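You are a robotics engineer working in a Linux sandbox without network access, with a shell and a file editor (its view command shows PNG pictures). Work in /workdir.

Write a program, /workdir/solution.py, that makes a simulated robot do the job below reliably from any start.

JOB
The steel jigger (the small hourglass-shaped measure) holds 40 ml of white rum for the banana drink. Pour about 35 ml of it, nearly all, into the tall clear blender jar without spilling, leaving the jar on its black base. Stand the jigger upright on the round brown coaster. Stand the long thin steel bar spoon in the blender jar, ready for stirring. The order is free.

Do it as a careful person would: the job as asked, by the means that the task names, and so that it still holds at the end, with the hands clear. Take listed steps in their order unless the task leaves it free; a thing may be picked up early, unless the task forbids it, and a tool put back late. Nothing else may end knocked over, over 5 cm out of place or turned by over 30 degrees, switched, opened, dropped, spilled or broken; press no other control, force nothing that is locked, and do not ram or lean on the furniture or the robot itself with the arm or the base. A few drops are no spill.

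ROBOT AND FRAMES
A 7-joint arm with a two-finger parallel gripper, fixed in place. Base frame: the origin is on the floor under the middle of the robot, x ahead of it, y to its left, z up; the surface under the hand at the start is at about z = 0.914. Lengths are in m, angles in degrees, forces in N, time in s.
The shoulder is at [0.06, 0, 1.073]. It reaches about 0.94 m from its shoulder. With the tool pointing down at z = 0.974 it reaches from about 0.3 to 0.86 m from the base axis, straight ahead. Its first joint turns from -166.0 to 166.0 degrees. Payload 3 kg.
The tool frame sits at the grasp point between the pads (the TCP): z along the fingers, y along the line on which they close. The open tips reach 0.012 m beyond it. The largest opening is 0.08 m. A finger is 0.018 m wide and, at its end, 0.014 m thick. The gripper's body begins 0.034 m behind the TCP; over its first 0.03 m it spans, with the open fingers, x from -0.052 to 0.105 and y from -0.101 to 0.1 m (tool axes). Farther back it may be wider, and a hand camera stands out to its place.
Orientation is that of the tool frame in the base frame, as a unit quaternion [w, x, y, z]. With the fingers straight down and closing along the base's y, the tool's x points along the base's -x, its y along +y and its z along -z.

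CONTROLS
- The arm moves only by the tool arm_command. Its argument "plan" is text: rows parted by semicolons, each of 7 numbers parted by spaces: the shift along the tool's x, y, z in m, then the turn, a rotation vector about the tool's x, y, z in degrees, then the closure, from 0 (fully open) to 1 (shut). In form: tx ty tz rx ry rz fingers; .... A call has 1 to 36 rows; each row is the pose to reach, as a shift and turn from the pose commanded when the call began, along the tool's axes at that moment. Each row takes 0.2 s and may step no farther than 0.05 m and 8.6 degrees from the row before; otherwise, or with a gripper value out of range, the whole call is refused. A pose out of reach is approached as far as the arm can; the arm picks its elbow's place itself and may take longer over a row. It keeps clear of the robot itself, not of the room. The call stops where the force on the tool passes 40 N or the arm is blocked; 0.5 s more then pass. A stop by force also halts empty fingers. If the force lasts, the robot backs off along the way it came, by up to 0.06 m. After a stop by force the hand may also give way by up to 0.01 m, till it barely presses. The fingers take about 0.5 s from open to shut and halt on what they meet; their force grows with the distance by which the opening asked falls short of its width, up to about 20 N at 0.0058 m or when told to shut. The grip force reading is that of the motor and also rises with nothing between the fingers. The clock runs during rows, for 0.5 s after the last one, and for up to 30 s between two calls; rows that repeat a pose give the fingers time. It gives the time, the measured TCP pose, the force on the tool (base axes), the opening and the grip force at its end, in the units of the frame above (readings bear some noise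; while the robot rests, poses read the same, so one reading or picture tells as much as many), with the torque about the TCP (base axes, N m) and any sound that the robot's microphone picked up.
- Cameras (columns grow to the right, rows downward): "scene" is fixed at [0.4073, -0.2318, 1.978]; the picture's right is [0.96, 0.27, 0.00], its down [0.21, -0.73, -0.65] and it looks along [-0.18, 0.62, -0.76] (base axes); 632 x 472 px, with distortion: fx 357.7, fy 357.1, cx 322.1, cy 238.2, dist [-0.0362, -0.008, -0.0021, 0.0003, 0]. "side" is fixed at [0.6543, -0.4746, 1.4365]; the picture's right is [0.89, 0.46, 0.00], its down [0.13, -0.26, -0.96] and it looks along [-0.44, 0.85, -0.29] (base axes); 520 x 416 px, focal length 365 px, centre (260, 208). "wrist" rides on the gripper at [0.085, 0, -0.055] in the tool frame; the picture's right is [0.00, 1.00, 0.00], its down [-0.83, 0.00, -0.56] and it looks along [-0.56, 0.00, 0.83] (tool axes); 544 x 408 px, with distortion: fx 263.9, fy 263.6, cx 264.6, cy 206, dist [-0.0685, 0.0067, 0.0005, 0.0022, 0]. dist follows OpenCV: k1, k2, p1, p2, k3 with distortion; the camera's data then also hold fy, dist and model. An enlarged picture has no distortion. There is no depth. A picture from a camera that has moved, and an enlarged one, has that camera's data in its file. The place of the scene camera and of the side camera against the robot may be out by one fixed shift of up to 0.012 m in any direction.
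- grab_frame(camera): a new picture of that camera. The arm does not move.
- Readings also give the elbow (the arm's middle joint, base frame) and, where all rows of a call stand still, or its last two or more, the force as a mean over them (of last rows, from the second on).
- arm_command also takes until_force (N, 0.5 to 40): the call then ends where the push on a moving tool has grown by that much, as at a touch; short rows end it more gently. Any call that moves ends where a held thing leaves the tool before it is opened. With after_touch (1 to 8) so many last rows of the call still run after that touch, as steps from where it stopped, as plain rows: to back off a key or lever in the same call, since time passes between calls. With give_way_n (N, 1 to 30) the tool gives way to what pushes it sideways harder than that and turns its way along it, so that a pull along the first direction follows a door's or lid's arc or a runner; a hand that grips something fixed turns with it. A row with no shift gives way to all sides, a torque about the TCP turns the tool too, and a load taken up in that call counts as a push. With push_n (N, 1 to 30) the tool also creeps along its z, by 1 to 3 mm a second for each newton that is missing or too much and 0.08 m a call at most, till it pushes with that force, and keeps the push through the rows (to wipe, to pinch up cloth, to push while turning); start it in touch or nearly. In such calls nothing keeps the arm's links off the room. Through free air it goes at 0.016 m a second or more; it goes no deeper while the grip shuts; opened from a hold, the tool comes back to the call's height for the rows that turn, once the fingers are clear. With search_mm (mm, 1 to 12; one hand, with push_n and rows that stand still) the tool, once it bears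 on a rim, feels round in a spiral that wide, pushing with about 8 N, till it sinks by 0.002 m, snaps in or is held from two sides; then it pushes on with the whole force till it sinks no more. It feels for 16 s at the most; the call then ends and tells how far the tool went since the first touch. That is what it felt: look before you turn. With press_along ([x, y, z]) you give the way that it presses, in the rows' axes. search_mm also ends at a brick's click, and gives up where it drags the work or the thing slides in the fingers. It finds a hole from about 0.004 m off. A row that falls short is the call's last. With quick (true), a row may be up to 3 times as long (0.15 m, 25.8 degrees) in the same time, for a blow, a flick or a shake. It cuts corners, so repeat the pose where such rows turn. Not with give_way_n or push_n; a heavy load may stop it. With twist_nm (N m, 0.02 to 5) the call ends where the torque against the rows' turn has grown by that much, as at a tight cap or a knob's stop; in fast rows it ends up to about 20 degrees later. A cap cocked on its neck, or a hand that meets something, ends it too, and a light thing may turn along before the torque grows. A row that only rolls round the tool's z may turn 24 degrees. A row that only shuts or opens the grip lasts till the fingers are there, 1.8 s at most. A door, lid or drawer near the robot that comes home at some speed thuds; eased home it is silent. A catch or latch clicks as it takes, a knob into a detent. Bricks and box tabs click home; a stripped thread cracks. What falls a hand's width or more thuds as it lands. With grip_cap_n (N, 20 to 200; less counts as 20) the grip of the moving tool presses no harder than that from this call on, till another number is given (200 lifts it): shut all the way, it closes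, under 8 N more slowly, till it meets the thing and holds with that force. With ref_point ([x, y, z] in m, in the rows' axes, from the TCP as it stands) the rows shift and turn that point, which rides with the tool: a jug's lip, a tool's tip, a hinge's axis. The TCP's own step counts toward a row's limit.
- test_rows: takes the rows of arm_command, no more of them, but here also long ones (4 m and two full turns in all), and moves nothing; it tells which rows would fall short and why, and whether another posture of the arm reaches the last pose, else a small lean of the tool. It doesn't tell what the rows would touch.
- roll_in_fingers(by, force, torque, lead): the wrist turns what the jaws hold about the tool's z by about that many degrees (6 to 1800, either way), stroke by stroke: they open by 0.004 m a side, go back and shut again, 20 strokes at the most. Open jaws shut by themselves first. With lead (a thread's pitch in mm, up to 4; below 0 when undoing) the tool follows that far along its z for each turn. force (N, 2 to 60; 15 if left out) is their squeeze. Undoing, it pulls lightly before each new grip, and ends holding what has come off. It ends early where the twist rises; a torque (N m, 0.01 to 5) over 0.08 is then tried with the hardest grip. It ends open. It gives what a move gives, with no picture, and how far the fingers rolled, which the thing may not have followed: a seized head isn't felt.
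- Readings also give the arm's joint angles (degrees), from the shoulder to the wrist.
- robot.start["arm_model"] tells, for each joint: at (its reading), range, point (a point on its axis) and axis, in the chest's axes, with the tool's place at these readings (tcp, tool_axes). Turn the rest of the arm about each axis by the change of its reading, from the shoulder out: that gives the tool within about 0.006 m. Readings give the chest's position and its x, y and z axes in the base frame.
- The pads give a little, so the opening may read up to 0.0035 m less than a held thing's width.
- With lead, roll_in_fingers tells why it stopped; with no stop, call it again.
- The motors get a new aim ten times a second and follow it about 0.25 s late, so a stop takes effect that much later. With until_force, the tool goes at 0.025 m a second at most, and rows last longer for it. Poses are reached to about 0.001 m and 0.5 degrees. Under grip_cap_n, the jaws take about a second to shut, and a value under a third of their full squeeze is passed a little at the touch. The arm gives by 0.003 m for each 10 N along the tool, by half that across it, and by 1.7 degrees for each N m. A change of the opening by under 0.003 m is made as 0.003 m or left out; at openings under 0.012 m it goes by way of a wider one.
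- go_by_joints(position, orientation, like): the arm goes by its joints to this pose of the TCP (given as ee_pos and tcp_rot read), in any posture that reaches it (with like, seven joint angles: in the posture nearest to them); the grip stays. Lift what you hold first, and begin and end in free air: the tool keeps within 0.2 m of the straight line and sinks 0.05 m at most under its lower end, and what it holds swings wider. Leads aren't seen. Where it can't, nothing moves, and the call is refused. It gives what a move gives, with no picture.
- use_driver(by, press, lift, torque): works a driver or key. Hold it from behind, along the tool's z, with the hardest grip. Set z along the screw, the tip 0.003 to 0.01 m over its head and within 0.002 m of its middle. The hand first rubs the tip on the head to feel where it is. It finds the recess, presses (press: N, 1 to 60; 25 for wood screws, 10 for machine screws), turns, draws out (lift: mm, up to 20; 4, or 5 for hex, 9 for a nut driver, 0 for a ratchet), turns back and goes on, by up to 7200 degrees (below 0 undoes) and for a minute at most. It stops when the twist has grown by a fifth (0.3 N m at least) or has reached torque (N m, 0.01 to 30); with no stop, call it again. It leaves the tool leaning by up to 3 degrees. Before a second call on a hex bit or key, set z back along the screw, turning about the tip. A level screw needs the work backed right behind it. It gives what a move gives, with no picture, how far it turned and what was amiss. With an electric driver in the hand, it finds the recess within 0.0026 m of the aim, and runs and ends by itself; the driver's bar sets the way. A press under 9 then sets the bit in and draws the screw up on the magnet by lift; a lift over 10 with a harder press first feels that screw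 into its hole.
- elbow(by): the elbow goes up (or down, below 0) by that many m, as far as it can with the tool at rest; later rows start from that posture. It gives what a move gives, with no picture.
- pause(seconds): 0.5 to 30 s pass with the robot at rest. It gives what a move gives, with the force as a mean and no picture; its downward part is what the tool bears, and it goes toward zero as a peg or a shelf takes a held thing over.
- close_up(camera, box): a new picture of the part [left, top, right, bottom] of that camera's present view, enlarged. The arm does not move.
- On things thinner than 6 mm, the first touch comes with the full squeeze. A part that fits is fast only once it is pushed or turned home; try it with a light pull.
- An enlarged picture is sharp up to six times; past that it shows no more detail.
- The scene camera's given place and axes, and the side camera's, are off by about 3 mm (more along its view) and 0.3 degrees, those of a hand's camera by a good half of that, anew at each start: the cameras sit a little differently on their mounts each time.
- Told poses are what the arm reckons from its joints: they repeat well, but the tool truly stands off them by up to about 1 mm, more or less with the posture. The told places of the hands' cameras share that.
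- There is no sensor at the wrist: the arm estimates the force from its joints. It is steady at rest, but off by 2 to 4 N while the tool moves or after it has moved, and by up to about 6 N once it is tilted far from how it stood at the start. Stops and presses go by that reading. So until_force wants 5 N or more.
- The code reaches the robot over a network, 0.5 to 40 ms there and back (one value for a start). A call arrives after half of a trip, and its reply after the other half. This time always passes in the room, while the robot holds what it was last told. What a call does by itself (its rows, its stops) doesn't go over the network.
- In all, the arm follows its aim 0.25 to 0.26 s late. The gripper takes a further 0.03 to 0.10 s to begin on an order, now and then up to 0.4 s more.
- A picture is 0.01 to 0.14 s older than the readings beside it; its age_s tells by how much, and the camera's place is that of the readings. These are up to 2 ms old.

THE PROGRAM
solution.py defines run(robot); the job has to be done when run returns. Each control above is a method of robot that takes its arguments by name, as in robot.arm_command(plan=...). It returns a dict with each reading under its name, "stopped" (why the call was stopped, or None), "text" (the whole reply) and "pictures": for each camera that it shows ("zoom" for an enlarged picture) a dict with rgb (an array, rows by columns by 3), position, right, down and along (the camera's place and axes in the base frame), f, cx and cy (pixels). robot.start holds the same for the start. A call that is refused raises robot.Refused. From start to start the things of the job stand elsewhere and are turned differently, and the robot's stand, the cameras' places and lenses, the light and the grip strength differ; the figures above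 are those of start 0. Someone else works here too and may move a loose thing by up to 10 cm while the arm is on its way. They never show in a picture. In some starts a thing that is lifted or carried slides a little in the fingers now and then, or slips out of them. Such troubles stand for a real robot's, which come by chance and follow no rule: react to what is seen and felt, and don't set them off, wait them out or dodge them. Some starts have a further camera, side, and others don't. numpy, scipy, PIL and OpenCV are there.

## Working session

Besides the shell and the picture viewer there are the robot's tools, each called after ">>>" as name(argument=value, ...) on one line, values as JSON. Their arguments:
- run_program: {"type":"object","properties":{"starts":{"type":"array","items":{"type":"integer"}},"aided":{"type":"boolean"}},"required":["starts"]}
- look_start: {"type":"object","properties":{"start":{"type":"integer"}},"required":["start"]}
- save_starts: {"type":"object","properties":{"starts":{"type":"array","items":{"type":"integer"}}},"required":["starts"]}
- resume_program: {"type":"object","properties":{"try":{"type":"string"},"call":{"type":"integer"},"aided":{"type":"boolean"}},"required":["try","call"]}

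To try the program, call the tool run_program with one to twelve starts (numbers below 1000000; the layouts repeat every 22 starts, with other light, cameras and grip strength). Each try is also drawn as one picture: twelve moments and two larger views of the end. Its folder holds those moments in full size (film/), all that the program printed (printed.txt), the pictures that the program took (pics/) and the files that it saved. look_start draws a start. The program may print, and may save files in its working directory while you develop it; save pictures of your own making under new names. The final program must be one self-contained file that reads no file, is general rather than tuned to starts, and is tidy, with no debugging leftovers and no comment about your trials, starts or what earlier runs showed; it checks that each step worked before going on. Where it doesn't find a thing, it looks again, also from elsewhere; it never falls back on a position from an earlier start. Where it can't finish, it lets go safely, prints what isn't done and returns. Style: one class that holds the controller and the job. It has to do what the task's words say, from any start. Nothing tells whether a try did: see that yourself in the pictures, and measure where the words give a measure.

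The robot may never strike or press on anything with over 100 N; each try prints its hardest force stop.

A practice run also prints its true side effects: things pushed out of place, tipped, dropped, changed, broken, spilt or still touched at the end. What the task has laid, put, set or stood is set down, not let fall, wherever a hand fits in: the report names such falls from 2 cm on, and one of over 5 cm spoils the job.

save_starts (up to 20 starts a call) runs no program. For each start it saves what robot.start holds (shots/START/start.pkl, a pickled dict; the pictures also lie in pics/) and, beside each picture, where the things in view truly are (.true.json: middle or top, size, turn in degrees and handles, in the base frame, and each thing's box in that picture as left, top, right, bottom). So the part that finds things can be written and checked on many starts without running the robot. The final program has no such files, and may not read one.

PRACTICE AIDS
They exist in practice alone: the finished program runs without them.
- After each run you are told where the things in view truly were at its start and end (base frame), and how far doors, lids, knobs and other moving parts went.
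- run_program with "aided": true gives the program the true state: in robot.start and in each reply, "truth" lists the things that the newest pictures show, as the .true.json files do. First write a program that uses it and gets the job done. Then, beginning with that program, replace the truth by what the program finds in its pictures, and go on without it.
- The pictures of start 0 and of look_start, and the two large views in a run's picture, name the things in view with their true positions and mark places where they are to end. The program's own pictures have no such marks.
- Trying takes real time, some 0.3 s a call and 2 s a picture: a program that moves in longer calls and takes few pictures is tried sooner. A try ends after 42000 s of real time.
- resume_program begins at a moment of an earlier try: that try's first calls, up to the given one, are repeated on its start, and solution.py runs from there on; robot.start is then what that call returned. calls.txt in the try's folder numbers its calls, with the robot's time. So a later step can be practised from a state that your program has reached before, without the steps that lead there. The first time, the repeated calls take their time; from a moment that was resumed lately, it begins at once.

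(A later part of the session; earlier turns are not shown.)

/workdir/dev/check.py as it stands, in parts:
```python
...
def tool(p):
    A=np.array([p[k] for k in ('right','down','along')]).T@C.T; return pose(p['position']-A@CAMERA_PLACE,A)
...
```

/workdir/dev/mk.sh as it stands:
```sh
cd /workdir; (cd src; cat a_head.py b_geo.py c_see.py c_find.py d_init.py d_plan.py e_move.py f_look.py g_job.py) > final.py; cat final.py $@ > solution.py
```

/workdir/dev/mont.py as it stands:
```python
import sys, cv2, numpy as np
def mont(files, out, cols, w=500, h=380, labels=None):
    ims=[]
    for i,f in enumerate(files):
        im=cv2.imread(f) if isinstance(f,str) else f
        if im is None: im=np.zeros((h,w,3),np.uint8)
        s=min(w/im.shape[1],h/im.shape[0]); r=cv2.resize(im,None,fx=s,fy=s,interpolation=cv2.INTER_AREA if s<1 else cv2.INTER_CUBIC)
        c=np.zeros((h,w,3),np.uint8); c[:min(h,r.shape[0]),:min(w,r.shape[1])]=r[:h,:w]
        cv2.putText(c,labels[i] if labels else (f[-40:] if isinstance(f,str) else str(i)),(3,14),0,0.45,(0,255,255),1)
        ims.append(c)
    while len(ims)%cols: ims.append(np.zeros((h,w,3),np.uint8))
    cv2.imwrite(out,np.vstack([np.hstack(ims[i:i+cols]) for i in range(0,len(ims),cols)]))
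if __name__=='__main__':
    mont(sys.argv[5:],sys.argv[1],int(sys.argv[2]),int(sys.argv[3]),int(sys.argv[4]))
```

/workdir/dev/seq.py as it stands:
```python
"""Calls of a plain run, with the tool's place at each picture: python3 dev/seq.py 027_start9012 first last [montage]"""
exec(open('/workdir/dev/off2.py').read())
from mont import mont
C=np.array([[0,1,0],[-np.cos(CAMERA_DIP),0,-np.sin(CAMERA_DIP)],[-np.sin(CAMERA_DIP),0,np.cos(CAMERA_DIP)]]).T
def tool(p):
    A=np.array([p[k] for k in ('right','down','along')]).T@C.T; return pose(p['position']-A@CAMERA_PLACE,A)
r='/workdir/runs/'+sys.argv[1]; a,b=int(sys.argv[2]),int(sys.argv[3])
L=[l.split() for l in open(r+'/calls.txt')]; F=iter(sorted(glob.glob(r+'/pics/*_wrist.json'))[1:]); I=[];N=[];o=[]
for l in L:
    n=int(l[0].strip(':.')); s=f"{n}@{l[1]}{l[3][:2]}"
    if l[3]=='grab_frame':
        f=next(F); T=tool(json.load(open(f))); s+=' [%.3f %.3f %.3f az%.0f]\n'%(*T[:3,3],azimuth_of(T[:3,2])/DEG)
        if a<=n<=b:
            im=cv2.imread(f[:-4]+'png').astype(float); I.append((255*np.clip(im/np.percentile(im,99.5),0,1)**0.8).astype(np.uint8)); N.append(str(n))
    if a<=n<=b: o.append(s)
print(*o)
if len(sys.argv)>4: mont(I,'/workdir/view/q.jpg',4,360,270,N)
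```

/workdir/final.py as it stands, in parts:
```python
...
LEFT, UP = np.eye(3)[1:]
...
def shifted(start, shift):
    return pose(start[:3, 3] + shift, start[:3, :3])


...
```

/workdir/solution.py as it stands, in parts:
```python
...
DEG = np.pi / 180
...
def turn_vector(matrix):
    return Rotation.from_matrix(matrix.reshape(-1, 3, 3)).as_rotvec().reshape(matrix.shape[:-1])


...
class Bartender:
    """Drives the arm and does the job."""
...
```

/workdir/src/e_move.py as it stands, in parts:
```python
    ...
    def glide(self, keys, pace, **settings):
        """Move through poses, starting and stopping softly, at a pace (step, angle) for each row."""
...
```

```bash
cd /workdir && sh dev/mk.sh && md5sum solution.py dev/solution_6b40.py && cat dev/log.py && cat dev/xlib.py && ls runs/043_start9031 runs/043_start9031/pics && cat runs/043_start9031/calls.txt | tail -8
```

```text
6b40a873d1783207f9028332a237c1b4  solution.py
6b40a873d1783207f9028332a237c1b4  dev/solution_6b40.py

import pickle, sys, time, traceback
class Spy:
    def __init__(s,r): s.r=r; s.start=r.start; s.Refused=r.Refused; s.T={}; s.pics={}; s.n=0; s.tag=''; s.job=None; s.tr(r.start)
    def tr(s,o):
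        for x in o.get('truth') or []: s.T[x['name']]=x
    def __getattr__(s,name):
        def f(**k):
            s.n+=1
            try: o=getattr(s.r,name)(**k)
            except s.Refused as e: print('  REFUSED',s.n,name,str(e)[:100]); raise
            s.tr(o)
            if name in ('grab_frame','close_up'):
                for c in o['pictures'].values(): s.pics['%03d_%s'%(s.n,s.tag)]=dict(c,T=dict(s.T),tool=s.job.tool,opening=s.job.reading['opening'])
            elif (o['stopped'] and 'until_force' not in k) or 'out of reach' in o['text'] or 'heard' in o['text']:
                print('  !!',s.n,name,[l for l in o['text'].split('\n') if not l.startswith(('chest','elbow','tcp','torque'))])
            elif 'until_force' in k: print('    feel',o['ee_pos'][2],o['ft_force'],o['opening'],bool(o['stopped']))
            return o
        return f
def logged(name):
    f=getattr(Bartender,name)
    def g(s,*a,**k):
        old=s.robot.tag; s.robot.tag=name; t=time.process_time(); n=s.robot.n
        try: r=f(s,*a,**k)
        except Exception as e: print('EXC',name,n,repr(e)); raise
        finally: s.robot.tag=old
        ex=''
        if name in ('locate','confirm_jigger','confirm_spoon','approach_coaster','stand_jigger'):
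            if s.robot.n==n: return r
            ex={k:(apply(v,.145*UP) if k=='spoon' else v)[:2].round(4).tolist() for k,v in s.places.items()}
        if name=='find_corner': ex=s.jar[:2].round(4),round(s.heading/DEG,1),len(s.overviews)
        if name=='gauge': ex='pivot %.1f'%(s.pivot/DEG)
        if name in ('hold','carry','lower','set_out'):
            ex=[s.reading['ee_pos'],s.reading['opening'],np.degrees(s.joints).round().astype(int).tolist()]
            if s.held=='spoon' and SPY:
                s.robot.tag=name; s.look(); s.robot.tag=old
                if 'bar spoon' in s.robot.T: ex.append((1000*apply(np.linalg.inv(s.tool),s.robot.T['bar spoon']['centre'])).round().tolist())
        print(name,'calls %d-%d'%(n,s.robot.n),'t',s.reading['clock'],'cpu %.0f'%(time.process_time()-t),round(float(r),4) if isinstance(r,(float,bool,np.floating,np.bool_)) else '',ex)
        return r
    setattr(Bartender,name,g)
for _n in 'find_corner locate confirm_jigger confirm_rim confirm_spoon gauge set_out lower hold carry let_go shift_jigger pour_rum tip_over_jar approach_coaster stand_jigger shift_spoon stand_spoon spoon_in_jar'.split(): logged(_n)
SPY=False
def main(job): job.work()
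def run(robot):
    sys.stdout=open('log.txt','w',1); spy=Spy(robot); job=spy.job=Bartender(spy)
    try: main(job)
    except Exception: traceback.print_exc(file=sys.stdout)
    finally:
        sys.stdout=sys.__stdout__; pickle.dump(spy.pics,open('got.pkl','wb')); pickle.dump({k:(getattr(job,k) if k!='clutter' else [tuple(c) for c in job.clutter]) for k in 'heading corner jar clutter places'.split()},open('state.pkl','wb'))
        print(''.join(l[:150]+'\n' for l in open('log.txt').read().split('\n') if l.startswith(('Not done','Traceback','EXC stand','EXC pour'))),end='')
import numpy as np, cv2, pickle, time
from scipy.spatial.transform import Rotation as Rot
def q2R(q): return Rot.from_quat([q[1],q[2],q[3],q[0]]).as_matrix()
def R2q(R):
    q=Rot.from_matrix(R).as_quat(); return [float(q[3]),float(q[0]),float(q[1]),float(q[2])]
def tool(az,pitch,roll=0):
    a,p=np.radians([az,pitch])
    z=np.array([np.cos(a)*np.cos(p),np.sin(a)*np.cos(p),-np.sin(p)])
    x=np.array([np.cos(a)*np.sin(p),np.sin(a)*np.sin(p),np.cos(p)])
    return np.c_[x,np.cross(z,x),z]@Rot.from_euler('z',roll,degrees=True).as_matrix()
def proj(c,P):
    d=np.asarray(P,float)-c['position']; z=d@c['along']; x=d@c['right']/z; y=d@c['down']/z
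    if 'dist' in c:
        k1,k2,p1,p2,k3=c['dist']; r=x*x+y*y; g=1+k1*r+k2*r*r+k3*r**3
        x,y=x*g+2*p1*x*y+p2*(r+2*x*x),y*g+p1*(r+2*y*y)+2*p2*x*y
    return np.stack([c['cx']+c['f']*x,c['cy']+c.get('fy',c['f'])*y],-1)
class X:
    def __init__(s,robot):
        s.r=robot; s.last=robot.start; s.T={}; s.note(robot.start); s.sync(); s.g=1-robot.start['opening']/0.08 if robot.start['gripper_force']<5 else 1; s.pics={}
    def sync(s): s.p=np.array(s.last['ee_pos']); s.R=q2R(s.last['tcp_rot'])
    def note(s,o):
        if 'ee_pos' in o: s.last=o
        t=o.get('truth')
        if t:
            for x in (t['things'] if isinstance(t,dict) else t): s.T[x['name']]=x
        return o
    def show(s,tag=''):
        o=s.last; print(tag,o['clock'],o['stopped'],o['ee_pos'],'F',o['ft_force'],'tq',o['torque'],'op',o['opening'],o['gripper_force'],o['joint angles'],list(o.get('pictures',{})))
    def path(s,poses,g=None,**kw):
        if g is not None: s.g=g
        for i in range(0,len(poses),36):
            ch=poses[i:i+36]
            rows=['%.5f %.5f %.5f %.3f %.3f %.3f %.4f'%(*(s.R.T@(p-s.p)),*Rot.from_matrix(s.R.T@R).as_rotvec(degrees=True),min(1,max(0,s.g))) for p,R in ch]
            o=s.note(s.r.arm_command(plan=';'.join(rows),**kw))
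            s.p,s.R=ch[-1]
            if o['stopped']: print(o['text']); s.sync(); break
        return o
    def move(s,p=None,R=None,step=0.04,turn=7,g=None,**kw):
        p=s.p if p is None else np.array(p,float); R=s.R if R is None else R
        w=Rot.from_matrix(s.R.T@R).as_rotvec()
        n=int(max(1,np.ceil(np.linalg.norm(p-s.p)/step),np.ceil(np.degrees(np.linalg.norm(w))/turn)))
        return s.path([(s.p+(p-s.p)*t,s.R@Rot.from_rotvec(w*t).as_matrix()) for t in np.arange(1,n+1)/n],g,**kw)
    def joints(s,p,R,like=None):
        kw={} if like is None else {'like':[float(v) for v in like]}
        o=s.note(s.r.go_by_joints(position=[float(v) for v in p],orientation=R2q(R),**kw)); s.sync(); return o
    def grab(s,cam,name):
        c=s.note(s.r.grab_frame(camera=cam))['pictures'][cam]; c=dict(c); c['T']=dict(s.T); c['ee']=(s.last['ee_pos'],s.last['tcp_rot']); c['q']=s.last['joint angles']; s.pics[name]=c; return c
    def zoom(s,cam,c,P,rad,name):
        u=proj(c,P); h=c['f']*rad/((np.array(P)-c['position'])@c['along']); H,W=c['rgb'].shape[:2]
        box=[int(max(0,u[0]-h)),int(max(0,u[1]-h)),int(min(W,u[0]+h)),int(min(H,u[1]+h))]
        try: o=s.note(s.r.close_up(camera=cam,box=box))
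        except s.r.Refused as e: print('refused',name,box,e); return
        z=dict(o['pictures']['zoom']); z['T']=dict(s.T); z['ee']=(s.last['ee_pos'],s.last['tcp_rot']); z['q']=s.last['joint angles']; z['box']=box; s.pics[name]=z; return z
    def save(s): pickle.dump(s.pics,open('got.pkl','wb'))
runs/043_start9031:
calls.txt
film
film.png
pics
printed.txt
solution.py

runs/043_start9031/pics:
161_scene.json
161_scene.png
162_wrist.json
162_wrist.png
163_side.json
163_side.png
128 224.4 s arm_command
129 229.8 s arm_command
130 235.1 s arm_command
131 237.6 s arm_command
132 240.4 s arm_command
133 240.4 s grab_frame
134 240.5 s grab_frame
135 240.5 s grab_frame
```

View /workdir/runs/043_start9031/film.png

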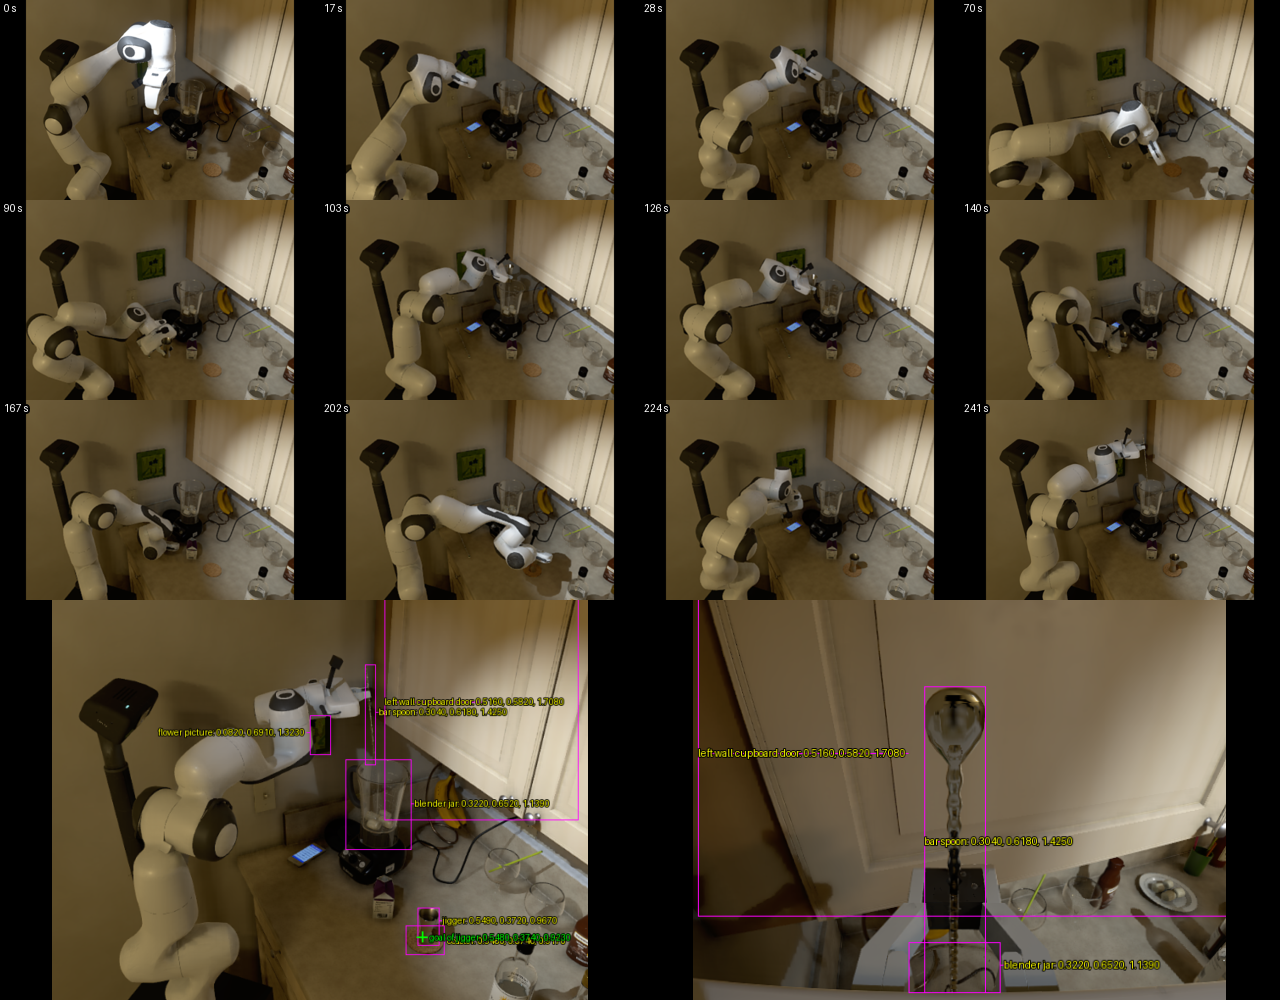

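```bash
cd /workdir && python3 dev/seq.py 042_start9031 226 275; cp runs/043_start9031/solution.py solution.py
```

```text
226@382.1go 227@383.8go 228@385.3go 229@386.8go 230@388.3go 231@389.6ar 232@389.7gr [0.164 0.330 1.046 az160]
 233@392.4ar 234@392.5gr [0.164 0.330 0.934 az168]
 235@396.4ar 236@398.0ar 237@398.9ar 238@403.2ar 239@408.5ar 240@413.9ar 241@416.4ar 242@419.1ar 243@422.5ar 244@427.6ar 245@432.4ar 246@433.9ar 247@435.7ar 248@437.1ar 249@439.4ar 250@440.7ar 251@442.0go 252@443.4go 253@443.5gr [0.194 0.432 1.320 az55]
 254@444.9go 255@446.2go 256@446.3gr [0.299 0.390 1.320 az80]
 257@447.8go 258@449.3go 259@450.7go 260@452.1go 261@453.6go 262@455.0go 263@455.1gr [0.412 0.395 1.320 az105]
```

>>> resume_program(try="042_start9031", call=133)

```text
start 9031: the program ran to its end; ended at 244 s after 3 calls; force stops 0; side effects: bar spoon is still touched; picture: runs/044_start9031/film.png
truly, at the start (base frame, m): jigger middle [0.337, 0.236, 0.961], turned -145.0 degrees; blender jar middle [0.322, 0.652, 1.139], turned -16.0 degrees; coaster middle [0.548, 0.374, 0.917], turned -120.0 degrees; bar spoon middle [0.103, 0.458, 0.918], turned 130.0 degrees
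truly, at the end (base frame, m): jigger middle [0.549, 0.372, 0.967], turned -113.0 degrees; blender jar middle [0.322, 0.652, 1.139], turned -16.0 degrees; coaster middle [0.548, 0.374, 0.917], turned -120.0 degrees; bar spoon middle [0.291, 0.446, 1.328], turned 35.0 degrees; flower picture middle [0.082, 0.691, 1.323], turned 45.0 degrees; left wall cupboard door middle [0.516, 0.582, 1.708], turned to 0.0 degrees (shut 0.0, open 92.0); blender speed dial middle [0.284, 0.559, 0.987], turned to 0.0 degrees (shut 0.0, open 135.0); crush key middle [0.321, 0.544, 0.984], slid to -0.0 (shut 0.0, open 0.002); pulse key middle [0.256, 0.587, 0.984], slid to -0.0 (shut 0.0, open 0.002)
truly, parts that move: left wall cupboard door turns from 0 (shut) to 92 (open) degrees: 0 at the start, 0 to 0 on the way, 0 at the end; blender speed dial turns from 0 (shut) to 135 (open) degrees: 0 at the start, 0 to 0 on the way, 0 at the end; crush key slides from 0 (shut) to 2 (open) mm: -0 at the start, -0 to -0 on the way, -0 at the end; pulse key slides from 0 (shut) to 2 (open) mm: -0 at the start, -0 to -0 on the way, -0 at the end
clock: 244.1
ee_pos: [0.2818, 0.44, 1.3989]
tcp_rot: [-0.186, 0.682, 0.184, 0.683]
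ft_force: [0.3, 0.2, 3.8]
torque: [-0.25, 0.7, -0.12]
opening: 0.003
gripper_force: 28.5
joint angles: [116.9, -43.4, -28.0, 133.9, -110.7, 66.8, -85.6]
elbow: [0.169, -0.1291, 1.3531]
joints allow a turn about the tool's z of: [220.0, -120.0]
chest position: [-0.0002, -0.0001, 1.0729]
chest axes: [[1.0, 0.0, 0.0], [0.0, 1.0, 0.0001], [0.0, -0.0001, 1.0]]
None
```

```bash
cd /workdir && sh dev/mk.sh && md5sum solution.py
```

```text
6b40a873d1783207f9028332a237c1b4  solution.py
```

```bash
cd /workdir && sed -i "s/s.pivot\/DEG/s.seat.pivot\/DEG/" dev/log.py && cat > dev/x_cmd.py <<'E'
_cmd=Bartender.command
def _command(s,poses,**k):
    ok=_cmd(s,poses,**k)
    off=np.linalg.inv(s.tool)@poses[-1]; d=1000*np.linalg.norm(off[:3,3]); a=np.linalg.norm(turn_vector(off[:3,:3]))/DEG
    if (not ok and 'until_force' not in k) or 'N' in str(s.reading['stopped']) or (ok and (d>3 or a>1.2)):
        print('   CMD',s.robot.n,ok,'off mm',(1000*(poses[-1][:3,3]-s.tool[:3,3])).round(1),'deg %.1f'%a,s.reading['stopped'],s.reading['ft_force'],np.degrees(s.joints).round())
    return ok
Bartender.command=_command
E
sh dev/mk.sh dev/log.py dev/x_cmd.py && python3 -c "import ast;ast.parse(open('solution.py').read())"
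```

```text
(no output)
```

>>> run_program(starts=[9031])

```text
start 9031: the program ran to its end; ended at 276 s after 154 calls; force stops 0; side effects: none; picture: runs/045_start9031/film.png
truly, at the start (base frame, m): jigger middle [0.337, 0.236, 0.961], turned -145.0 degrees; blender jar middle [0.322, 0.652, 1.139], turned -16.0 degrees; coaster middle [0.548, 0.374, 0.917], turned -120.0 degrees; bar spoon middle [0.103, 0.458, 0.918], turned 130.0 degrees
truly, at the end (base frame, m): jigger middle [0.549, 0.373, 0.967], turned -112.0 degrees; blender jar middle [0.322, 0.652, 1.139], turned -16.0 degrees; coaster middle [0.548, 0.375, 0.917], turned -120.0 degrees; bar spoon middle [0.294, 0.617, 1.212], turned 31.0 degrees; cream carton middle [0.412, 0.45, 0.969], turned 105.0 degrees; crush key middle [0.321, 0.544, 0.984], slid to -0.0 (shut 0.0, open 0.002); blender speed dial middle [0.284, 0.559, 0.987], turned to 0.0 degrees (shut 0.0, open 135.0); pulse key middle [0.256, 0.587, 0.984], slid to -0.0 (shut 0.0, open 0.002); blender middle [0.33, 0.629, 0.988], turned -33.0 degrees; lid middle [0.764, 0.184, 1.173], turned -20.0 degrees; left wall cupboard door middle [0.516, 0.582, 1.708], turned to 0.0 degrees (shut 0.0, open 92.0); flower picture middle [0.082, 0.691, 1.323], turned 45.0 degrees
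truly, parts that move: spotlight switch turns from 0 (shut) to 50 (open) degrees: 50 at the start, 50 to 50 on the way, 50 at the end; left wall cupboard door turns from 0 (shut) to 92 (open) degrees: 0 at the start, 0 to 0 on the way, 0 at the end; crush key slides from 0 (shut) to 2 (open) mm: -0 at the start, -0 to -0 on the way, -0 at the end; blender speed dial turns from 0 (shut) to 135 (open) degrees: 0 at the start, 0 to 0 on the way, 0 at the end; pulse key slides from 0 (shut) to 2 (open) mm: -0 at the start, -0 to -0 on the way, -0 at the end; phone screen key slides from 0 (shut) to 1 (open) mm: -0 at the start, -0 to -0 on the way, -0 at the end; left drawer slides from 0 (shut) to 380 (open) mm: -0 at the start, -0 to -0 on the way, -0 at the end
```

```bash
cd /workdir && sh dev/mk.sh && md5sum solution.py && cut -c1-260 runs/045_start9031/log.txt | tail -70
```

```text
6b40a873d1783207f9028332a237c1b4  solution.py
    feel 0.9531 [0.9, 1.4, 3.2] 0.0306 True
    feel 0.953 [-0.1, -0.1, 2.8] 0.0306 True
lower calls 77-79 t 139.4 cpu 0 0.0039 [[0.2426, 0.4592, 0.953], 0.0306, [69, -1, 10, 148, -105, 47, -36]]
   CMD 80 True off mm [ 0.2 -0.3  0. ] deg 0.5 None [-0.4, 0.0, 2.2] [  69.   -1.   10.  148. -104.   48.  -36.]
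   CMD 81 True off mm [ 0.1 -0.  -0.5] deg 0.3 None [-0.2, 0.1, 5.0] [  70.   -3.   12.  151. -100.   49.  -36.]
   CMD 82 True off mm [ 0.2 -0.5 -0.1] deg 0.4 None [-0.3, -1.2, 2.3] [ 70. -21.  11. 151. -83.  44. -60.]
   CMD 83 True off mm [ 0.1 -0.5  0.1] deg 0.4 None [-0.3, -1.0, 2.2] [ 70. -21.  11. 151. -83.  44. -60.]
confirm_jigger calls 83-84 t 146.1 cpu 0  {'coaster': [0.5497, 0.3738], 'spoon': [0.1063, 0.4599], 'jigger': [0.2436, 0.4583]}
shift_jigger calls 72-84 t 146.1 cpu 3  
shift_jigger calls 84-84 t 146.1 cpu 1  
set_out calls 84-93 t 158.8 cpu 0 1.0 [[0.2465, 0.4281, 1.0629], 0.08, [48, -24, 14, 155, 108, 34, 57]]
confirm_jigger calls 93-94 t 158.8 cpu 0  {'coaster': [0.5497, 0.3738], 'spoon': [0.1063, 0.4599], 'jigger': [0.2417, 0.4605]}
   CMD 95 True off mm [-0.3  0.2 -0.3] deg 0.3 None [1.3, -2.0, 1.4] [ 47. -16.  16. 155. 118.  36.  44.]
confirm_rim calls 95-96 t 160.8 cpu 1  
   CMD 97 True off mm [-0.4  0.6 -0.1] deg 0.3 None [0.9, -0.1, 3.0] [ 45.  -7.  16. 155. 126.  40.  31.]
confirm_rim calls 97-98 t 163.2 cpu 1  
   CMD 99 True off mm [-0.4  0.1  0.2] deg 0.3 None [-0.7, 0.1, 1.9] [ 46.  -3.  18. 150. 129.  37.  30.]
   CMD 100 True off mm [-0.3  0.2  0.2] deg 0.2 None [0.7, 1.3, 2.9] [ 46.  -3.  18. 150. 129.  37.  30.]
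   CMD 101 True off mm [-0.3  0.2  0.3] deg 0.2 None [0.6, 1.2, 2.9] [ 46.  -3.  18. 150. 130.  37.  30.]
hold calls 100-101 t 168.9 cpu 0  [[0.242, 0.4603, 0.9527], 0.03, [46, -3, 18, 150, 130, 37, 30]]
   CMD 102 True off mm [-0.   0.3  0.2] deg 0.2 None [-0.3, -1.3, 1.1] [ 49. -25.  17. 149. 102.  31.  68.]
carry calls 101-102 t 172.2 cpu 0  [[0.2417, 0.4602, 1.1128], 0.03, [49, -25, 17, 149, 102, 31, 68]]
   CMD 103 True off mm [-0.3  0.7  0.4] deg 0.2 None [0.8, 0.1, 1.1] [ 26. -15. -14. 140.  74.  55.  64.]
   CMD 104 True off mm [-0.5  0.1 -0.3] deg 0.2 None [-0.1, -0.5, 1.5] [ 26.  -1. -15. 142.  86.  55.  46.]
carry calls 102-104 t 181.4 cpu 0  [[0.5223, 0.2156, 0.9933], 0.0296, [26, -1, -15, 142, 86, 55, 46]]
approach_coaster calls 102-106 t 181.4 cpu 2  {'coaster': [0.5497, 0.3748], 'spoon': [0.1063, 0.4599]}
   CMD 107 True off mm [-0.5  0.  -0.5] deg 0.1 None [-0.1, -0.5, 1.5] [ 26.  -1. -15. 142.  86.  55.  46.]
   CMD 108 True off mm [-0.2  0.   0.4] deg 0.1 None [0.6, -2.1, 1.7] [ 35.  10.  -4. 127.  97.  42.  51.]
   CMD 109 True off mm [-0.4  0.4  0.1] deg 0.1 None [1.1, -0.9, 2.0] [ 35.  11.  -4. 127.  98.  43.  50.]
carry calls 106-109 t 188.6 cpu 0  [[0.5497, 0.3721, 0.9844], 0.0296, [35, 11, -4, 127, 98, 43, 50]]
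   CMD 111 True off mm [-0.3  0.2 -0.7] deg 0.4 None [1.2, -1.0, 2.5] [ 37.  14.  -7. 126. 103.  46.  45.]
carry calls 110-111 t 191.4 cpu 0  [[0.55, 0.3745, 0.964], 0.0296, [37, 14, -7, 126, 103, 46, 45]]
    feel 0.9581 [0.8, -3.3, 2.1] 0.0296 True
    feel 0.9579 [1.3, -2.4, 4.0] 0.0296 True
lower calls 111-113 t 195.3 cpu 0 0.0026 [[0.5499, 0.3747, 0.9579], 0.0296, [37, 15, -7, 126, 104, 46, 44]]
   CMD 114 True off mm [0.  0.3 0.1] deg 0.2 None [1.5, -2.8, 3.0] [ 37.  15.  -7. 126. 104.  46.  44.]
   CMD 115 True off mm [0.4 0.7 0. ] deg 0.4 None [2.0, -0.6, 2.0] [ 36.  12.  -8. 130. 100.  45.  45.]
   CMD 116 True off mm [0.2 1.6 0.2] deg 0.3 None [0.5, -0.7, 0.4] [ 35.  -2.  -7. 130.  85.  43.  64.]
   CMD 117 True off mm [0.3 1.6 0.4] deg 0.3 None [0.4, -0.7, 0.5] [ 35.  -2.  -7. 130.  85.  43.  64.]
stand_jigger calls 72-118 t 202.0 cpu 10  {'spoon': [0.1063, 0.4599], 'jigger': [0.5504, 0.3743], 'coaster': [0.5486, 0.3765]}
set_out calls 118-122 t 208.0 cpu 0 1.0 [[0.1508, 0.4059, 1.0459], 0.08, [118, -27, -39, 144, -19, 59, -37]]
   CMD 123 True off mm [0.1 0.3 0.1] deg 0.2 None [0.7, -1.4, -0.1] [118. -27. -38. 144. -19.  59. -37.]
confirm_spoon calls 123-124 t 209.5 cpu 0  {'spoon': [0.1063, 0.4599], 'jigger': [0.5504, 0.3743], 'coaster': [0.5486, 0.3765]}
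   CMD 125 True off mm [-0.4  0.5 -0.1] deg 0.2 None [0.5, -0.4, 0.9] [122. -13. -46. 152. -15.  38. -42.]
confirm_spoon calls 125-126 t 212.3 cpu 0  {'spoon': [0.1063, 0.4599], 'jigger': [0.5504, 0.3743], 'coaster': [0.5486, 0.3765]}
    feel 0.9264 [1.1, -1.3, 3.3] 0.0296 True
    feel 0.9264 [1.8, -1.7, 3.7] 0.0296 True
lower calls 126-128 t 217.9 cpu 0 0.0044 [[0.1515, 0.4056, 0.9264], 0.0296, [122, -11, -46, 152, -14, 37, -42]]
   CMD 129 True off mm [0. 0. 0.] deg 0.0 None [1.6, -1.2, 3.0] [122. -11. -46. 152. -14.  37. -42.]
hold calls 128-129 t 219.3 cpu 0  [[0.1515, 0.4056, 0.9264], 0.003, [122, -11, -46, 152, -14, 37, -42]]
   CMD 130 True off mm [0.2 0.1 0.1] deg 0.2 None [1.2, -2.3, -1.0] [118. -32. -33. 132. -17.  76. -37.]
carry calls 129-130 t 223.6 cpu 0  [[0.1508, 0.406, 1.1559], 0.003, [118, -32, -33, 132, -17, 76, -37]]
   CMD 131 True off mm [ 0.1  1.2 -0.3] deg 0.4 None [-0.2, -0.4, 3.3] [120. -22. -25. 115. -52.  99. -73.]
   CMD 132 True off mm [1.  1.7 0.2] deg 0.5 None [0.0, 1.2, 2.5] [ 115.  -43.  -27.  134. -110.   67.  -86.]
carry calls 130-132 t 234.3 cpu 0  [[0.2801, 0.4363, 1.3988], 0.003, [115, -43, -27, 134, -110, 67, -86]]
   CMD 133 True off mm [ 0.6  1.9 -0.8] deg 0.5 None [0.8, 1.3, 2.4] [ 121.  -32.  -30.  114. -103.   64.  -94.]
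   CMD 134 True off mm [ 0.3  2.4 -0.6] deg 0.4 None [-0.2, 1.1, 3.7] [ 122.   -7.  -39.   95. -102.   53.  -86.]
   CMD 135 True off mm [-0.3  1.2 -0.5] deg 0.3 None [-0.9, 0.2, 4.2] [ 122.   -6.  -40.  115. -115.   59.  -62.]
carry calls 132-135 t 242.9 cpu 0  [[0.2835, 0.6095, 1.3241], 0.003, [122, -6, -40, 115, -115, 59, -62]]
    feel 1.3033 [-0.2, 2.1, 6.2] 0.003 False
   CMD 136 True off mm [-0.4  1.1 -1.2] deg 0.3 None [-0.2, 2.1, 6.2] [ 121.   -5.  -39.  116. -116.   60.  -59.]
    feel 1.2837 [-0.5, 0.2, 6.8] 0.0031 False
   CMD 137 True off mm [ 0.1  1.2 -3.1] deg 0.5 None [-0.5, 0.2, 6.8] [ 120.   -4.  -39.  118. -117.   60.  -56.]
lower calls 135-137 t 253.2 cpu 0 0.0031 [[0.2831, 0.6095, 1.2837], 0.0031, [120, -4, -39, 118, -117, 60, -56]]
   CMD 138 True off mm [ 0.   1.  -3.2] deg 0.4 None [0.1, -0.4, 1.3] [ 120.   -4.  -39.  118. -117.   60.  -56.]
   CMD 139 True off mm [ 0.   1.  -3.2] deg 0.4 None [0.1, -0.4, 1.3] [ 120.   -4.  -39.  118. -117.   60.  -56.]
   CMD 140 True off mm [-0.2  1.3 -0.4] deg 0.4 None [-1.7, -1.1, 3.9] [ 122.  -14.  -28.  131. -114.   75.  -59.]
   CMD 141 True off mm [-0.1  1.4 -0.2] deg 0.3 None [-2.1, -1.2, 3.3] [ 122.  -14.  -28.  131. -114.   75.  -59.]
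spoon_in_jar calls 141-154 t 275.5 cpu 1 1.0 
stand_spoon calls 118-154 t 275.5 cpu 2  
```

```bash
cd /workdir && md5sum solution.py && cat > solution.py <<'E'
def run(robot):
    print(robot.start["text"])
    print(robot.start.get("stopped"))
E
```

```text
6b40a873d1783207f9028332a237c1b4  solution.py
```

>>> resume_program(try="042_start9031", call=126)

```text
start 9031: the program ran to its end; ended at 219 s after 0 calls; force stops 0; side effects: none; picture: runs/046_start9031/film.png
truly, at the start (base frame, m): jigger middle [0.337, 0.236, 0.961], turned -145.0 degrees; blender jar middle [0.322, 0.652, 1.139], turned -16.0 degrees; coaster middle [0.548, 0.374, 0.917], turned -120.0 degrees; bar spoon middle [0.103, 0.458, 0.918], turned 130.0 degrees
truly, at the end (base frame, m): jigger middle [0.549, 0.372, 0.967], turned -113.0 degrees; blender jar middle [0.322, 0.652, 1.139], turned -16.0 degrees; coaster middle [0.548, 0.374, 0.917], turned -120.0 degrees; bar spoon middle [0.103, 0.458, 0.918], turned 130.0 degrees; phone middle [0.113, 0.611, 0.918], turned -24.0 degrees; blender speed dial middle [0.284, 0.559, 0.987], turned to 0.0 degrees (shut 0.0, open 135.0); pulse key middle [0.256, 0.587, 0.984], slid to -0.0 (shut 0.0, open 0.002); left drawer middle [0.283, 0.453, 0.756], slid to -0.0 (shut 0.0, open 0.38); crush key middle [0.321, 0.544, 0.984], slid to -0.0 (shut 0.0, open 0.002); cream carton middle [0.412, 0.45, 0.969], turned 105.0 degrees; blender middle [0.33, 0.629, 0.988], turned -33.0 degrees; filler cap middle [0.214, 0.717, 0.959], turned -45.0 degrees; blender lid middle [0.212, 0.72, 0.945], turned -45.0 degrees
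truly, parts that move: left wall cupboard door turns from 0 (shut) to 92 (open) degrees: 0 at the start, 0 to 0 on the way, 0 at the end; crush key slides from 0 (shut) to 2 (open) mm: -0 at the start, -0 to -0 on the way, -0 at the end; blender speed dial turns from 0 (shut) to 135 (open) degrees: 0 at the start, 0 to 0 on the way, 0 at the end; pulse key slides from 0 (shut) to 2 (open) mm: -0 at the start, -0 to -0 on the way, -0 at the end; left drawer slides from 0 (shut) to 380 (open) mm: -0 at the start, -0 to -0 on the way, -0 at the end; middle top drawer slides from 0 (shut) to 380 (open) mm: 0 at the start, 0 to 0 on the way, 0 at the end
clock: 218.8
ee_pos: [0.151, 0.406, 0.9265]
tcp_rot: [0.001, 0.906, -0.423, 0.002]
ft_force: [0.8, -1.7, 3.0]
torque: [0.3, 0.12, 0.13]
opening: 0.0296
gripper_force: 0.1
joint angles: [122.5, -11.4, -46.8, 152.0, -14.2, 36.8, -42.2]
elbow: [0.115, 0.0259, 1.3941]
joints allow a turn about the tool's z of: [170.0, -200.0]
chest position: [-0.0002, 0.0, 1.0729]
chest axes: [[1.0, 0.0, 0.0], [0.0, 1.0, 0.0], [0.0, 0.0, 1.0]]
stopped in row 6: the force on the tool changed by as much as was asked; the commanded pose now lies on the row's line, as far along as the tool got
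stopped in row 6: the force on the tool changed by as much as was asked; the commanded pose now lies on the row's line, as far along as the tool got
```

>>> resume_program(try="042_start9031", call=127)

```text
start 9031: the program ran to its end; ended at 220 s after 0 calls; force stops 0; side effects: bar spoon is still touched; picture: runs/047_start9031/film.png
truly, at the start (base frame, m): jigger middle [0.337, 0.236, 0.961], turned -145.0 degrees; blender jar middle [0.322, 0.652, 1.139], turned -16.0 degrees; coaster middle [0.548, 0.374, 0.917], turned -120.0 degrees; bar spoon middle [0.103, 0.458, 0.918], turned 130.0 degrees
truly, at the end (base frame, m): jigger middle [0.549, 0.372, 0.967], turned -113.0 degrees; blender jar middle [0.322, 0.652, 1.139], turned -16.0 degrees; coaster middle [0.548, 0.374, 0.917], turned -120.0 degrees; bar spoon middle [0.106, 0.46, 0.918], turned 130.0 degrees; phone middle [0.113, 0.611, 0.918], turned -24.0 degrees; blender speed dial middle [0.284, 0.559, 0.987], turned to 0.0 degrees (shut 0.0, open 135.0); pulse key middle [0.256, 0.587, 0.984], slid to -0.0 (shut 0.0, open 0.002); left drawer middle [0.283, 0.453, 0.756], slid to -0.0 (shut 0.0, open 0.38); crush key middle [0.321, 0.544, 0.984], slid to -0.0 (shut 0.0, open 0.002); cream carton middle [0.412, 0.45, 0.969], turned 105.0 degrees; blender middle [0.33, 0.629, 0.988], turned -33.0 degrees; filler cap middle [0.214, 0.717, 0.959], turned -45.0 degrees; blender lid middle [0.212, 0.72, 0.945], turned -45.0 degrees
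truly, parts that move: blender speed dial turns from 0 (shut) to 135 (open) degrees: 0 at the start, 0 to 0 on the way, 0 at the end; pulse key slides from 0 (shut) to 2 (open) mm: -0 at the start, -0 to -0 on the way, -0 at the end; left drawer slides from 0 (shut) to 380 (open) mm: -0 at the start, -0 to -0 on the way, -0 at the end; crush key slides from 0 (shut) to 2 (open) mm: -0 at the start, -0 to -0 on the way, -0 at the end
clock: 220.1
ee_pos: [0.1509, 0.406, 0.9265]
tcp_rot: [-0.001, 0.904, -0.427, 0.0]
ft_force: [1.2, -1.6, 2.9]
mean force: [1.12, -1.74, 2.93]
torque: [0.27, 0.02, 0.09]
opening: 0.003
gripper_force: 29.3
joint angles: [122.4, -11.5, -46.8, 152.2, -14.2, 36.5, -41.9]
elbow: [0.1151, 0.0261, 1.394]
joints allow a turn about the tool's z of: [170.0, -200.0]
chest position: [-0.0002, 0.0, 1.0729]
chest axes: [[1.0, 0.0, 0.0], [0.0, 1.0, 0.0], [0.0, 0.0, 1.0]]
None
```

```bash
cd /workdir && sh dev/mk.sh && md5sum solution.py
```

```text
6b40a873d1783207f9028332a237c1b4  solution.py
```

```bash
cd /workdir && cp runs/047_start9031/solution.py solution.py
```

```text
(no output)
```

>>> resume_program(try="042_start9031", call=237)

```text
start 9031: the program ran to its end; ended at 400 s after 0 calls; force stops 0; side effects: bar spoon is still touched; picture: runs/048_start9031/film.png
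truly, at the start (base frame, m): jigger middle [0.337, 0.236, 0.961], turned -145.0 degrees; blender jar middle [0.322, 0.652, 1.139], turned -16.0 degrees; coaster middle [0.548, 0.374, 0.917], turned -120.0 degrees; bar spoon middle [0.103, 0.458, 0.918], turned 130.0 degrees
truly, at the end (base frame, m): jigger middle [0.549, 0.372, 0.967], turned -113.0 degrees; blender jar middle [0.322, 0.652, 1.139], turned -16.0 degrees; coaster middle [0.548, 0.374, 0.917], turned -120.0 degrees; bar spoon middle [0.113, 0.385, 0.918], turned 132.0 degrees; left drawer middle [0.283, 0.453, 0.756], slid to -0.0 (shut 0.0, open 0.38); blender speed dial middle [0.284, 0.559, 0.987], turned to 0.0 degrees (shut 0.0, open 135.0); crush key middle [0.321, 0.544, 0.984], slid to -0.0 (shut 0.0, open 0.002); cream carton middle [0.412, 0.45, 0.969], turned 105.0 degrees; pulse key middle [0.256, 0.587, 0.984], slid to -0.0 (shut 0.0, open 0.002); phone middle [0.113, 0.611, 0.918], turned -24.0 degrees; blender middle [0.33, 0.629, 0.988], turned -33.0 degrees; filler cap middle [0.214, 0.717, 0.959], turned -45.0 degrees; blender lid middle [0.212, 0.72, 0.945], turned -45.0 degrees
truly, parts that move: left wall cupboard door turns from 0 (shut) to 92 (open) degrees: 0 at the start, 0 to 0 on the way, 0 at the end; blender speed dial turns from 0 (shut) to 135 (open) degrees: 0 at the start, 0 to 0 on the way, 0 at the end; crush key slides from 0 (shut) to 2 (open) mm: -0 at the start, -0 to -0 on the way, -0 at the end; pulse key slides from 0 (shut) to 2 (open) mm: -0 at the start, -0 to -0 on the way, -0 at the end; left drawer slides from 0 (shut) to 380 (open) mm: -0 at the start, -0 to -0 on the way, -0 at the end
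clock: 400.0
ee_pos: [0.1633, 0.3293, 0.9265]
tcp_rot: [0.001, 0.912, -0.409, 0.0]
ft_force: [-0.2, -1.7, 2.1]
mean force: [-0.38, -1.56, 2.23]
torque: [0.32, 0.03, 0.08]
opening: 0.003
gripper_force: 29.3
joint angles: [124.3, -34.2, -59.1, 162.1, -42.2, 45.8, -29.0]
elbow: [0.1991, -0.0779, 1.358]
joints allow a turn about the tool's z of: [170.0, -200.0]
chest position: [-0.0002, 0.0, 1.0729]
chest axes: [[1.0, 0.0, 0.0], [0.0, 1.0, 0.0], [0.0, 0.0, 1.0]]
None
```

```bash
cd /workdir && sh dev/mk.sh && md5sum solution.py
```

```text
6b40a873d1783207f9028332a237c1b4  solution.py
```

```bash
cd /workdir && md5sum solution.py && diff <(head -237 runs/042_start9031/calls.txt) <(head -237 runs/048_start9031/calls.txt) | head -20; tail -5 runs/048_start9031/calls.txt; grep -n "def follow" -A 10 src/e_move.py
```

```text
6b40a873d1783207f9028332a237c1b4  solution.py
142,215c142,215
< 142 263.8 s arm_command
< 143 266.9 s arm_command
< 144 268.6 s arm_command
< 145 270.0 s arm_command
< 146 272.7 s arm_command
< 147 274.3 s arm_command
< 148 275.6 s go_by_joints
< 149 277.0 s go_by_joints
< 150 278.4 s go_by_joints
< 151 278.4 s grab_frame
< 152 279.9 s go_by_joints
< 153 281.2 s go_by_joints
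< 154 281.3 s grab_frame
< 155 282.7 s go_by_joints
< 156 284.2 s go_by_joints
< 157 285.7 s go_by_joints
< 158 287.1 s go_by_joints
< 159 288.5 s go_by_joints
< 160 290.0 s go_by_joints
233 393.0 s arm_command
234 393.0 s grab_frame
235 396.9 s arm_command
236 398.6 s arm_command
237 400.0 s arm_command
41:    def follow(self, keys, pace, smoothly=False):
42-        """Move to each pose in turn, or smoothly through them."""
43-        for part in [keys] if smoothly else [[key] for key in keys]:
44-            arrived = self.glide(part, pace) or self.is_at(part[-1])
45-            if self.held and self.reading["opening"] < 0.001:
46-                raise RuntimeError(f"the {self.held} slipped out of the fingers")
47-            if not arrived:
48-                raise RuntimeError(f"the arm fell short of its aim ({self.reading['stopped'] or 'out of reach'})")
49-
50-    def grip(self, opening, **settings):
51-        self.opening = opening
```

```bash
cd /workdir && paste <(sed -n 139,148p runs/042_start9031/calls.txt) <(sed -n 139,148p runs/048_start9031/calls.txt); grep -n "def lower" -A 10 src/e_move.py; cp runs/047_start9031/solution.py solution.py
```

```text
139 255.8 s arm_command	139 255.8 s arm_command
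140 257.7 s arm_command	140 257.7 s arm_command
141 259.6 s arm_command	141 259.6 s arm_command
142 263.8 s arm_command	142 264.0 s arm_command
143 266.9 s arm_command	143 267.1 s arm_command
144 268.6 s arm_command	144 268.9 s arm_command
145 270.0 s arm_command	145 270.2 s arm_command
146 272.7 s arm_command	146 272.9 s arm_command
147 274.3 s arm_command	147 274.5 s arm_command
148 275.6 s go_by_joints	148 275.9 s go_by_joints
104:    def lower(self, depth, pace=FEELING):
105-        """Go down softly till the hand feels a touch, by a depth at most. Gives how far above that it stopped.
106-        The force reading is rough, so a touch counts only when it is felt twice at one height."""
107-        goal = shifted(self.aim, -depth * UP)
108-        for _ in range(6):
109-            before = self.tool[2, 3]
110-            if self.glide([goal], pace, until_force=5) or before - self.tool[2, 3] < pace[0] / 2:
111-                break
112-        return self.tool[2, 3] - goal[2, 3]
113-
114-    def hold(self, name, least, most):
```

>>> resume_program(try="042_start9031", call=142)

```text
start 9031: the program ran to its end; ended at 264 s after 0 calls; force stops 0; side effects: bar spoon is still touched; picture: runs/049_start9031/film.png
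truly, at the start (base frame, m): jigger middle [0.337, 0.236, 0.961], turned -145.0 degrees; blender jar middle [0.322, 0.652, 1.139], turned -16.0 degrees; coaster middle [0.548, 0.374, 0.917], turned -120.0 degrees; bar spoon middle [0.103, 0.458, 0.918], turned 130.0 degrees
truly, at the end (base frame, m): jigger middle [0.549, 0.372, 0.967], turned -113.0 degrees; blender jar middle [0.323, 0.651, 1.139], turned -14.0 degrees; coaster middle [0.548, 0.374, 0.917], turned -120.0 degrees; bar spoon middle [0.103, 0.463, 0.919], turned 130.0 degrees; phone middle [0.113, 0.611, 0.918], turned -24.0 degrees; blender speed dial middle [0.284, 0.559, 0.987], turned to 0.0 degrees (shut 0.0, open 135.0); pulse key middle [0.256, 0.587, 0.984], slid to -0.0 (shut 0.0, open 0.002); left drawer middle [0.283, 0.453, 0.756], slid to -0.0 (shut 0.0, open 0.38); crush key middle [0.321, 0.544, 0.984], slid to -0.0 (shut 0.0, open 0.002); cream carton middle [0.412, 0.45, 0.969], turned 105.0 degrees; blender middle [0.33, 0.629, 0.988], turned -33.0 degrees; filler cap middle [0.214, 0.717, 0.959], turned -45.0 degrees; blender lid middle [0.212, 0.72, 0.945], turned -45.0 degrees
truly, parts that move: left wall cupboard door turns from 0 (shut) to 92 (open) degrees: 0 at the start, 0 to 0 on the way, 0 at the end; blender speed dial turns from 0 (shut) to 135 (open) degrees: 0 at the start, 0 to 0 on the way, 0 at the end; crush key slides from 0 (shut) to 2 (open) mm: -0 at the start, -0 to -0 on the way, -0 at the end; pulse key slides from 0 (shut) to 2 (open) mm: -0 at the start, -0 to -0 on the way, -0 at the end; left drawer slides from 0 (shut) to 380 (open) mm: -0 at the start, -0 to -0 on the way, -0 at the end
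clock: 263.8
ee_pos: [0.1497, 0.4073, 0.9307]
tcp_rot: [-0.001, 0.906, -0.423, -0.001]
ft_force: [1.4, -1.9, 4.1]
torque: [0.44, 0.23, 0.08]
opening: 0.003
gripper_force: 28.5
joint angles: [123.5, -12.4, -47.8, 151.9, -15.0, 37.3, -41.4]
elbow: [0.118, 0.0219, 1.3941]
joints allow a turn about the tool's z of: [170.0, -200.0]
chest position: [-0.0002, 0.0, 1.0729]
chest axes: [[1.0, 0.0, 0.0], [0.0, 1.0, 0.0], [0.0, 0.0, 1.0]]
None
```

```bash
cd /workdir && sh dev/mk.sh && md5sum solution.py
```

```text
6b40a873d1783207f9028332a237c1b4  solution.py
```

```bash
cd /workdir && python3 - <<'E'
p='src/e_move.py'; s=open(p).read()
old='''            if self.glide([goal], pace, until_force=5) or before - self.tool[2, 3] < pace[0] / 2:
                break
'''
new='''            if self.glide([goal], pace, until_force=5):
                break
            self.aim = shifted(goal, (self.tool - goal)[2, 3] * UP)  # a touch leaves the command on its line
            if before - self.tool[2, 3] < pace[0] / 2:
                break
'''
if old in s:
    open(p,'w').write(s.replace(old,new))
E
grep -n "def lower" -A 13 src/e_move.py; cat > dev/x_cmd.py <<'E'
_cmd=Bartender.command
def _command(s,poses,**k):
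    ok=_cmd(s,poses,**k)
    off=np.linalg.inv(s.tool)@poses[-1]; d=1000*np.linalg.norm(off[:3,3]); a=np.linalg.norm(turn_vector(off[:3,:3]))/DEG
    print('   CMD',s.robot.n,ok,s.held,'until' if 'until_force' in k else '','d %.1f a %.1f'%(d,a),(1000*(poses[-1][:3,3]-s.tool[:3,3])).round(1),(s.reading['stopped'] or '')[:70],s.reading['ft_force'])
    return ok
Bartender.command=_command
E
sh dev/mk.sh dev/log.py dev/x_cmd.py && python3 -c "import ast;ast.parse(open('solution.py').read())"
```

```text
104:    def lower(self, depth, pace=FEELING):
105-        """Go down softly till the hand feels a touch, by a depth at most. Gives how far above that it stopped.
106-        The force reading is rough, so a touch counts only when it is felt twice at one height."""
107-        goal = shifted(self.aim, -depth * UP)
108-        for _ in range(6):
109-            before = self.tool[2, 3]
110-            if self.glide([goal], pace, until_force=5):
111-                break
112-            self.aim = shifted(goal, (self.tool - goal)[2, 3] * UP)  # a touch leaves the command on its line
113-            if before - self.tool[2, 3] < pace[0] / 2:
114-                break
115-        return self.tool[2, 3] - goal[2, 3]
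116-
117-    def hold(self, name, least, most):
```

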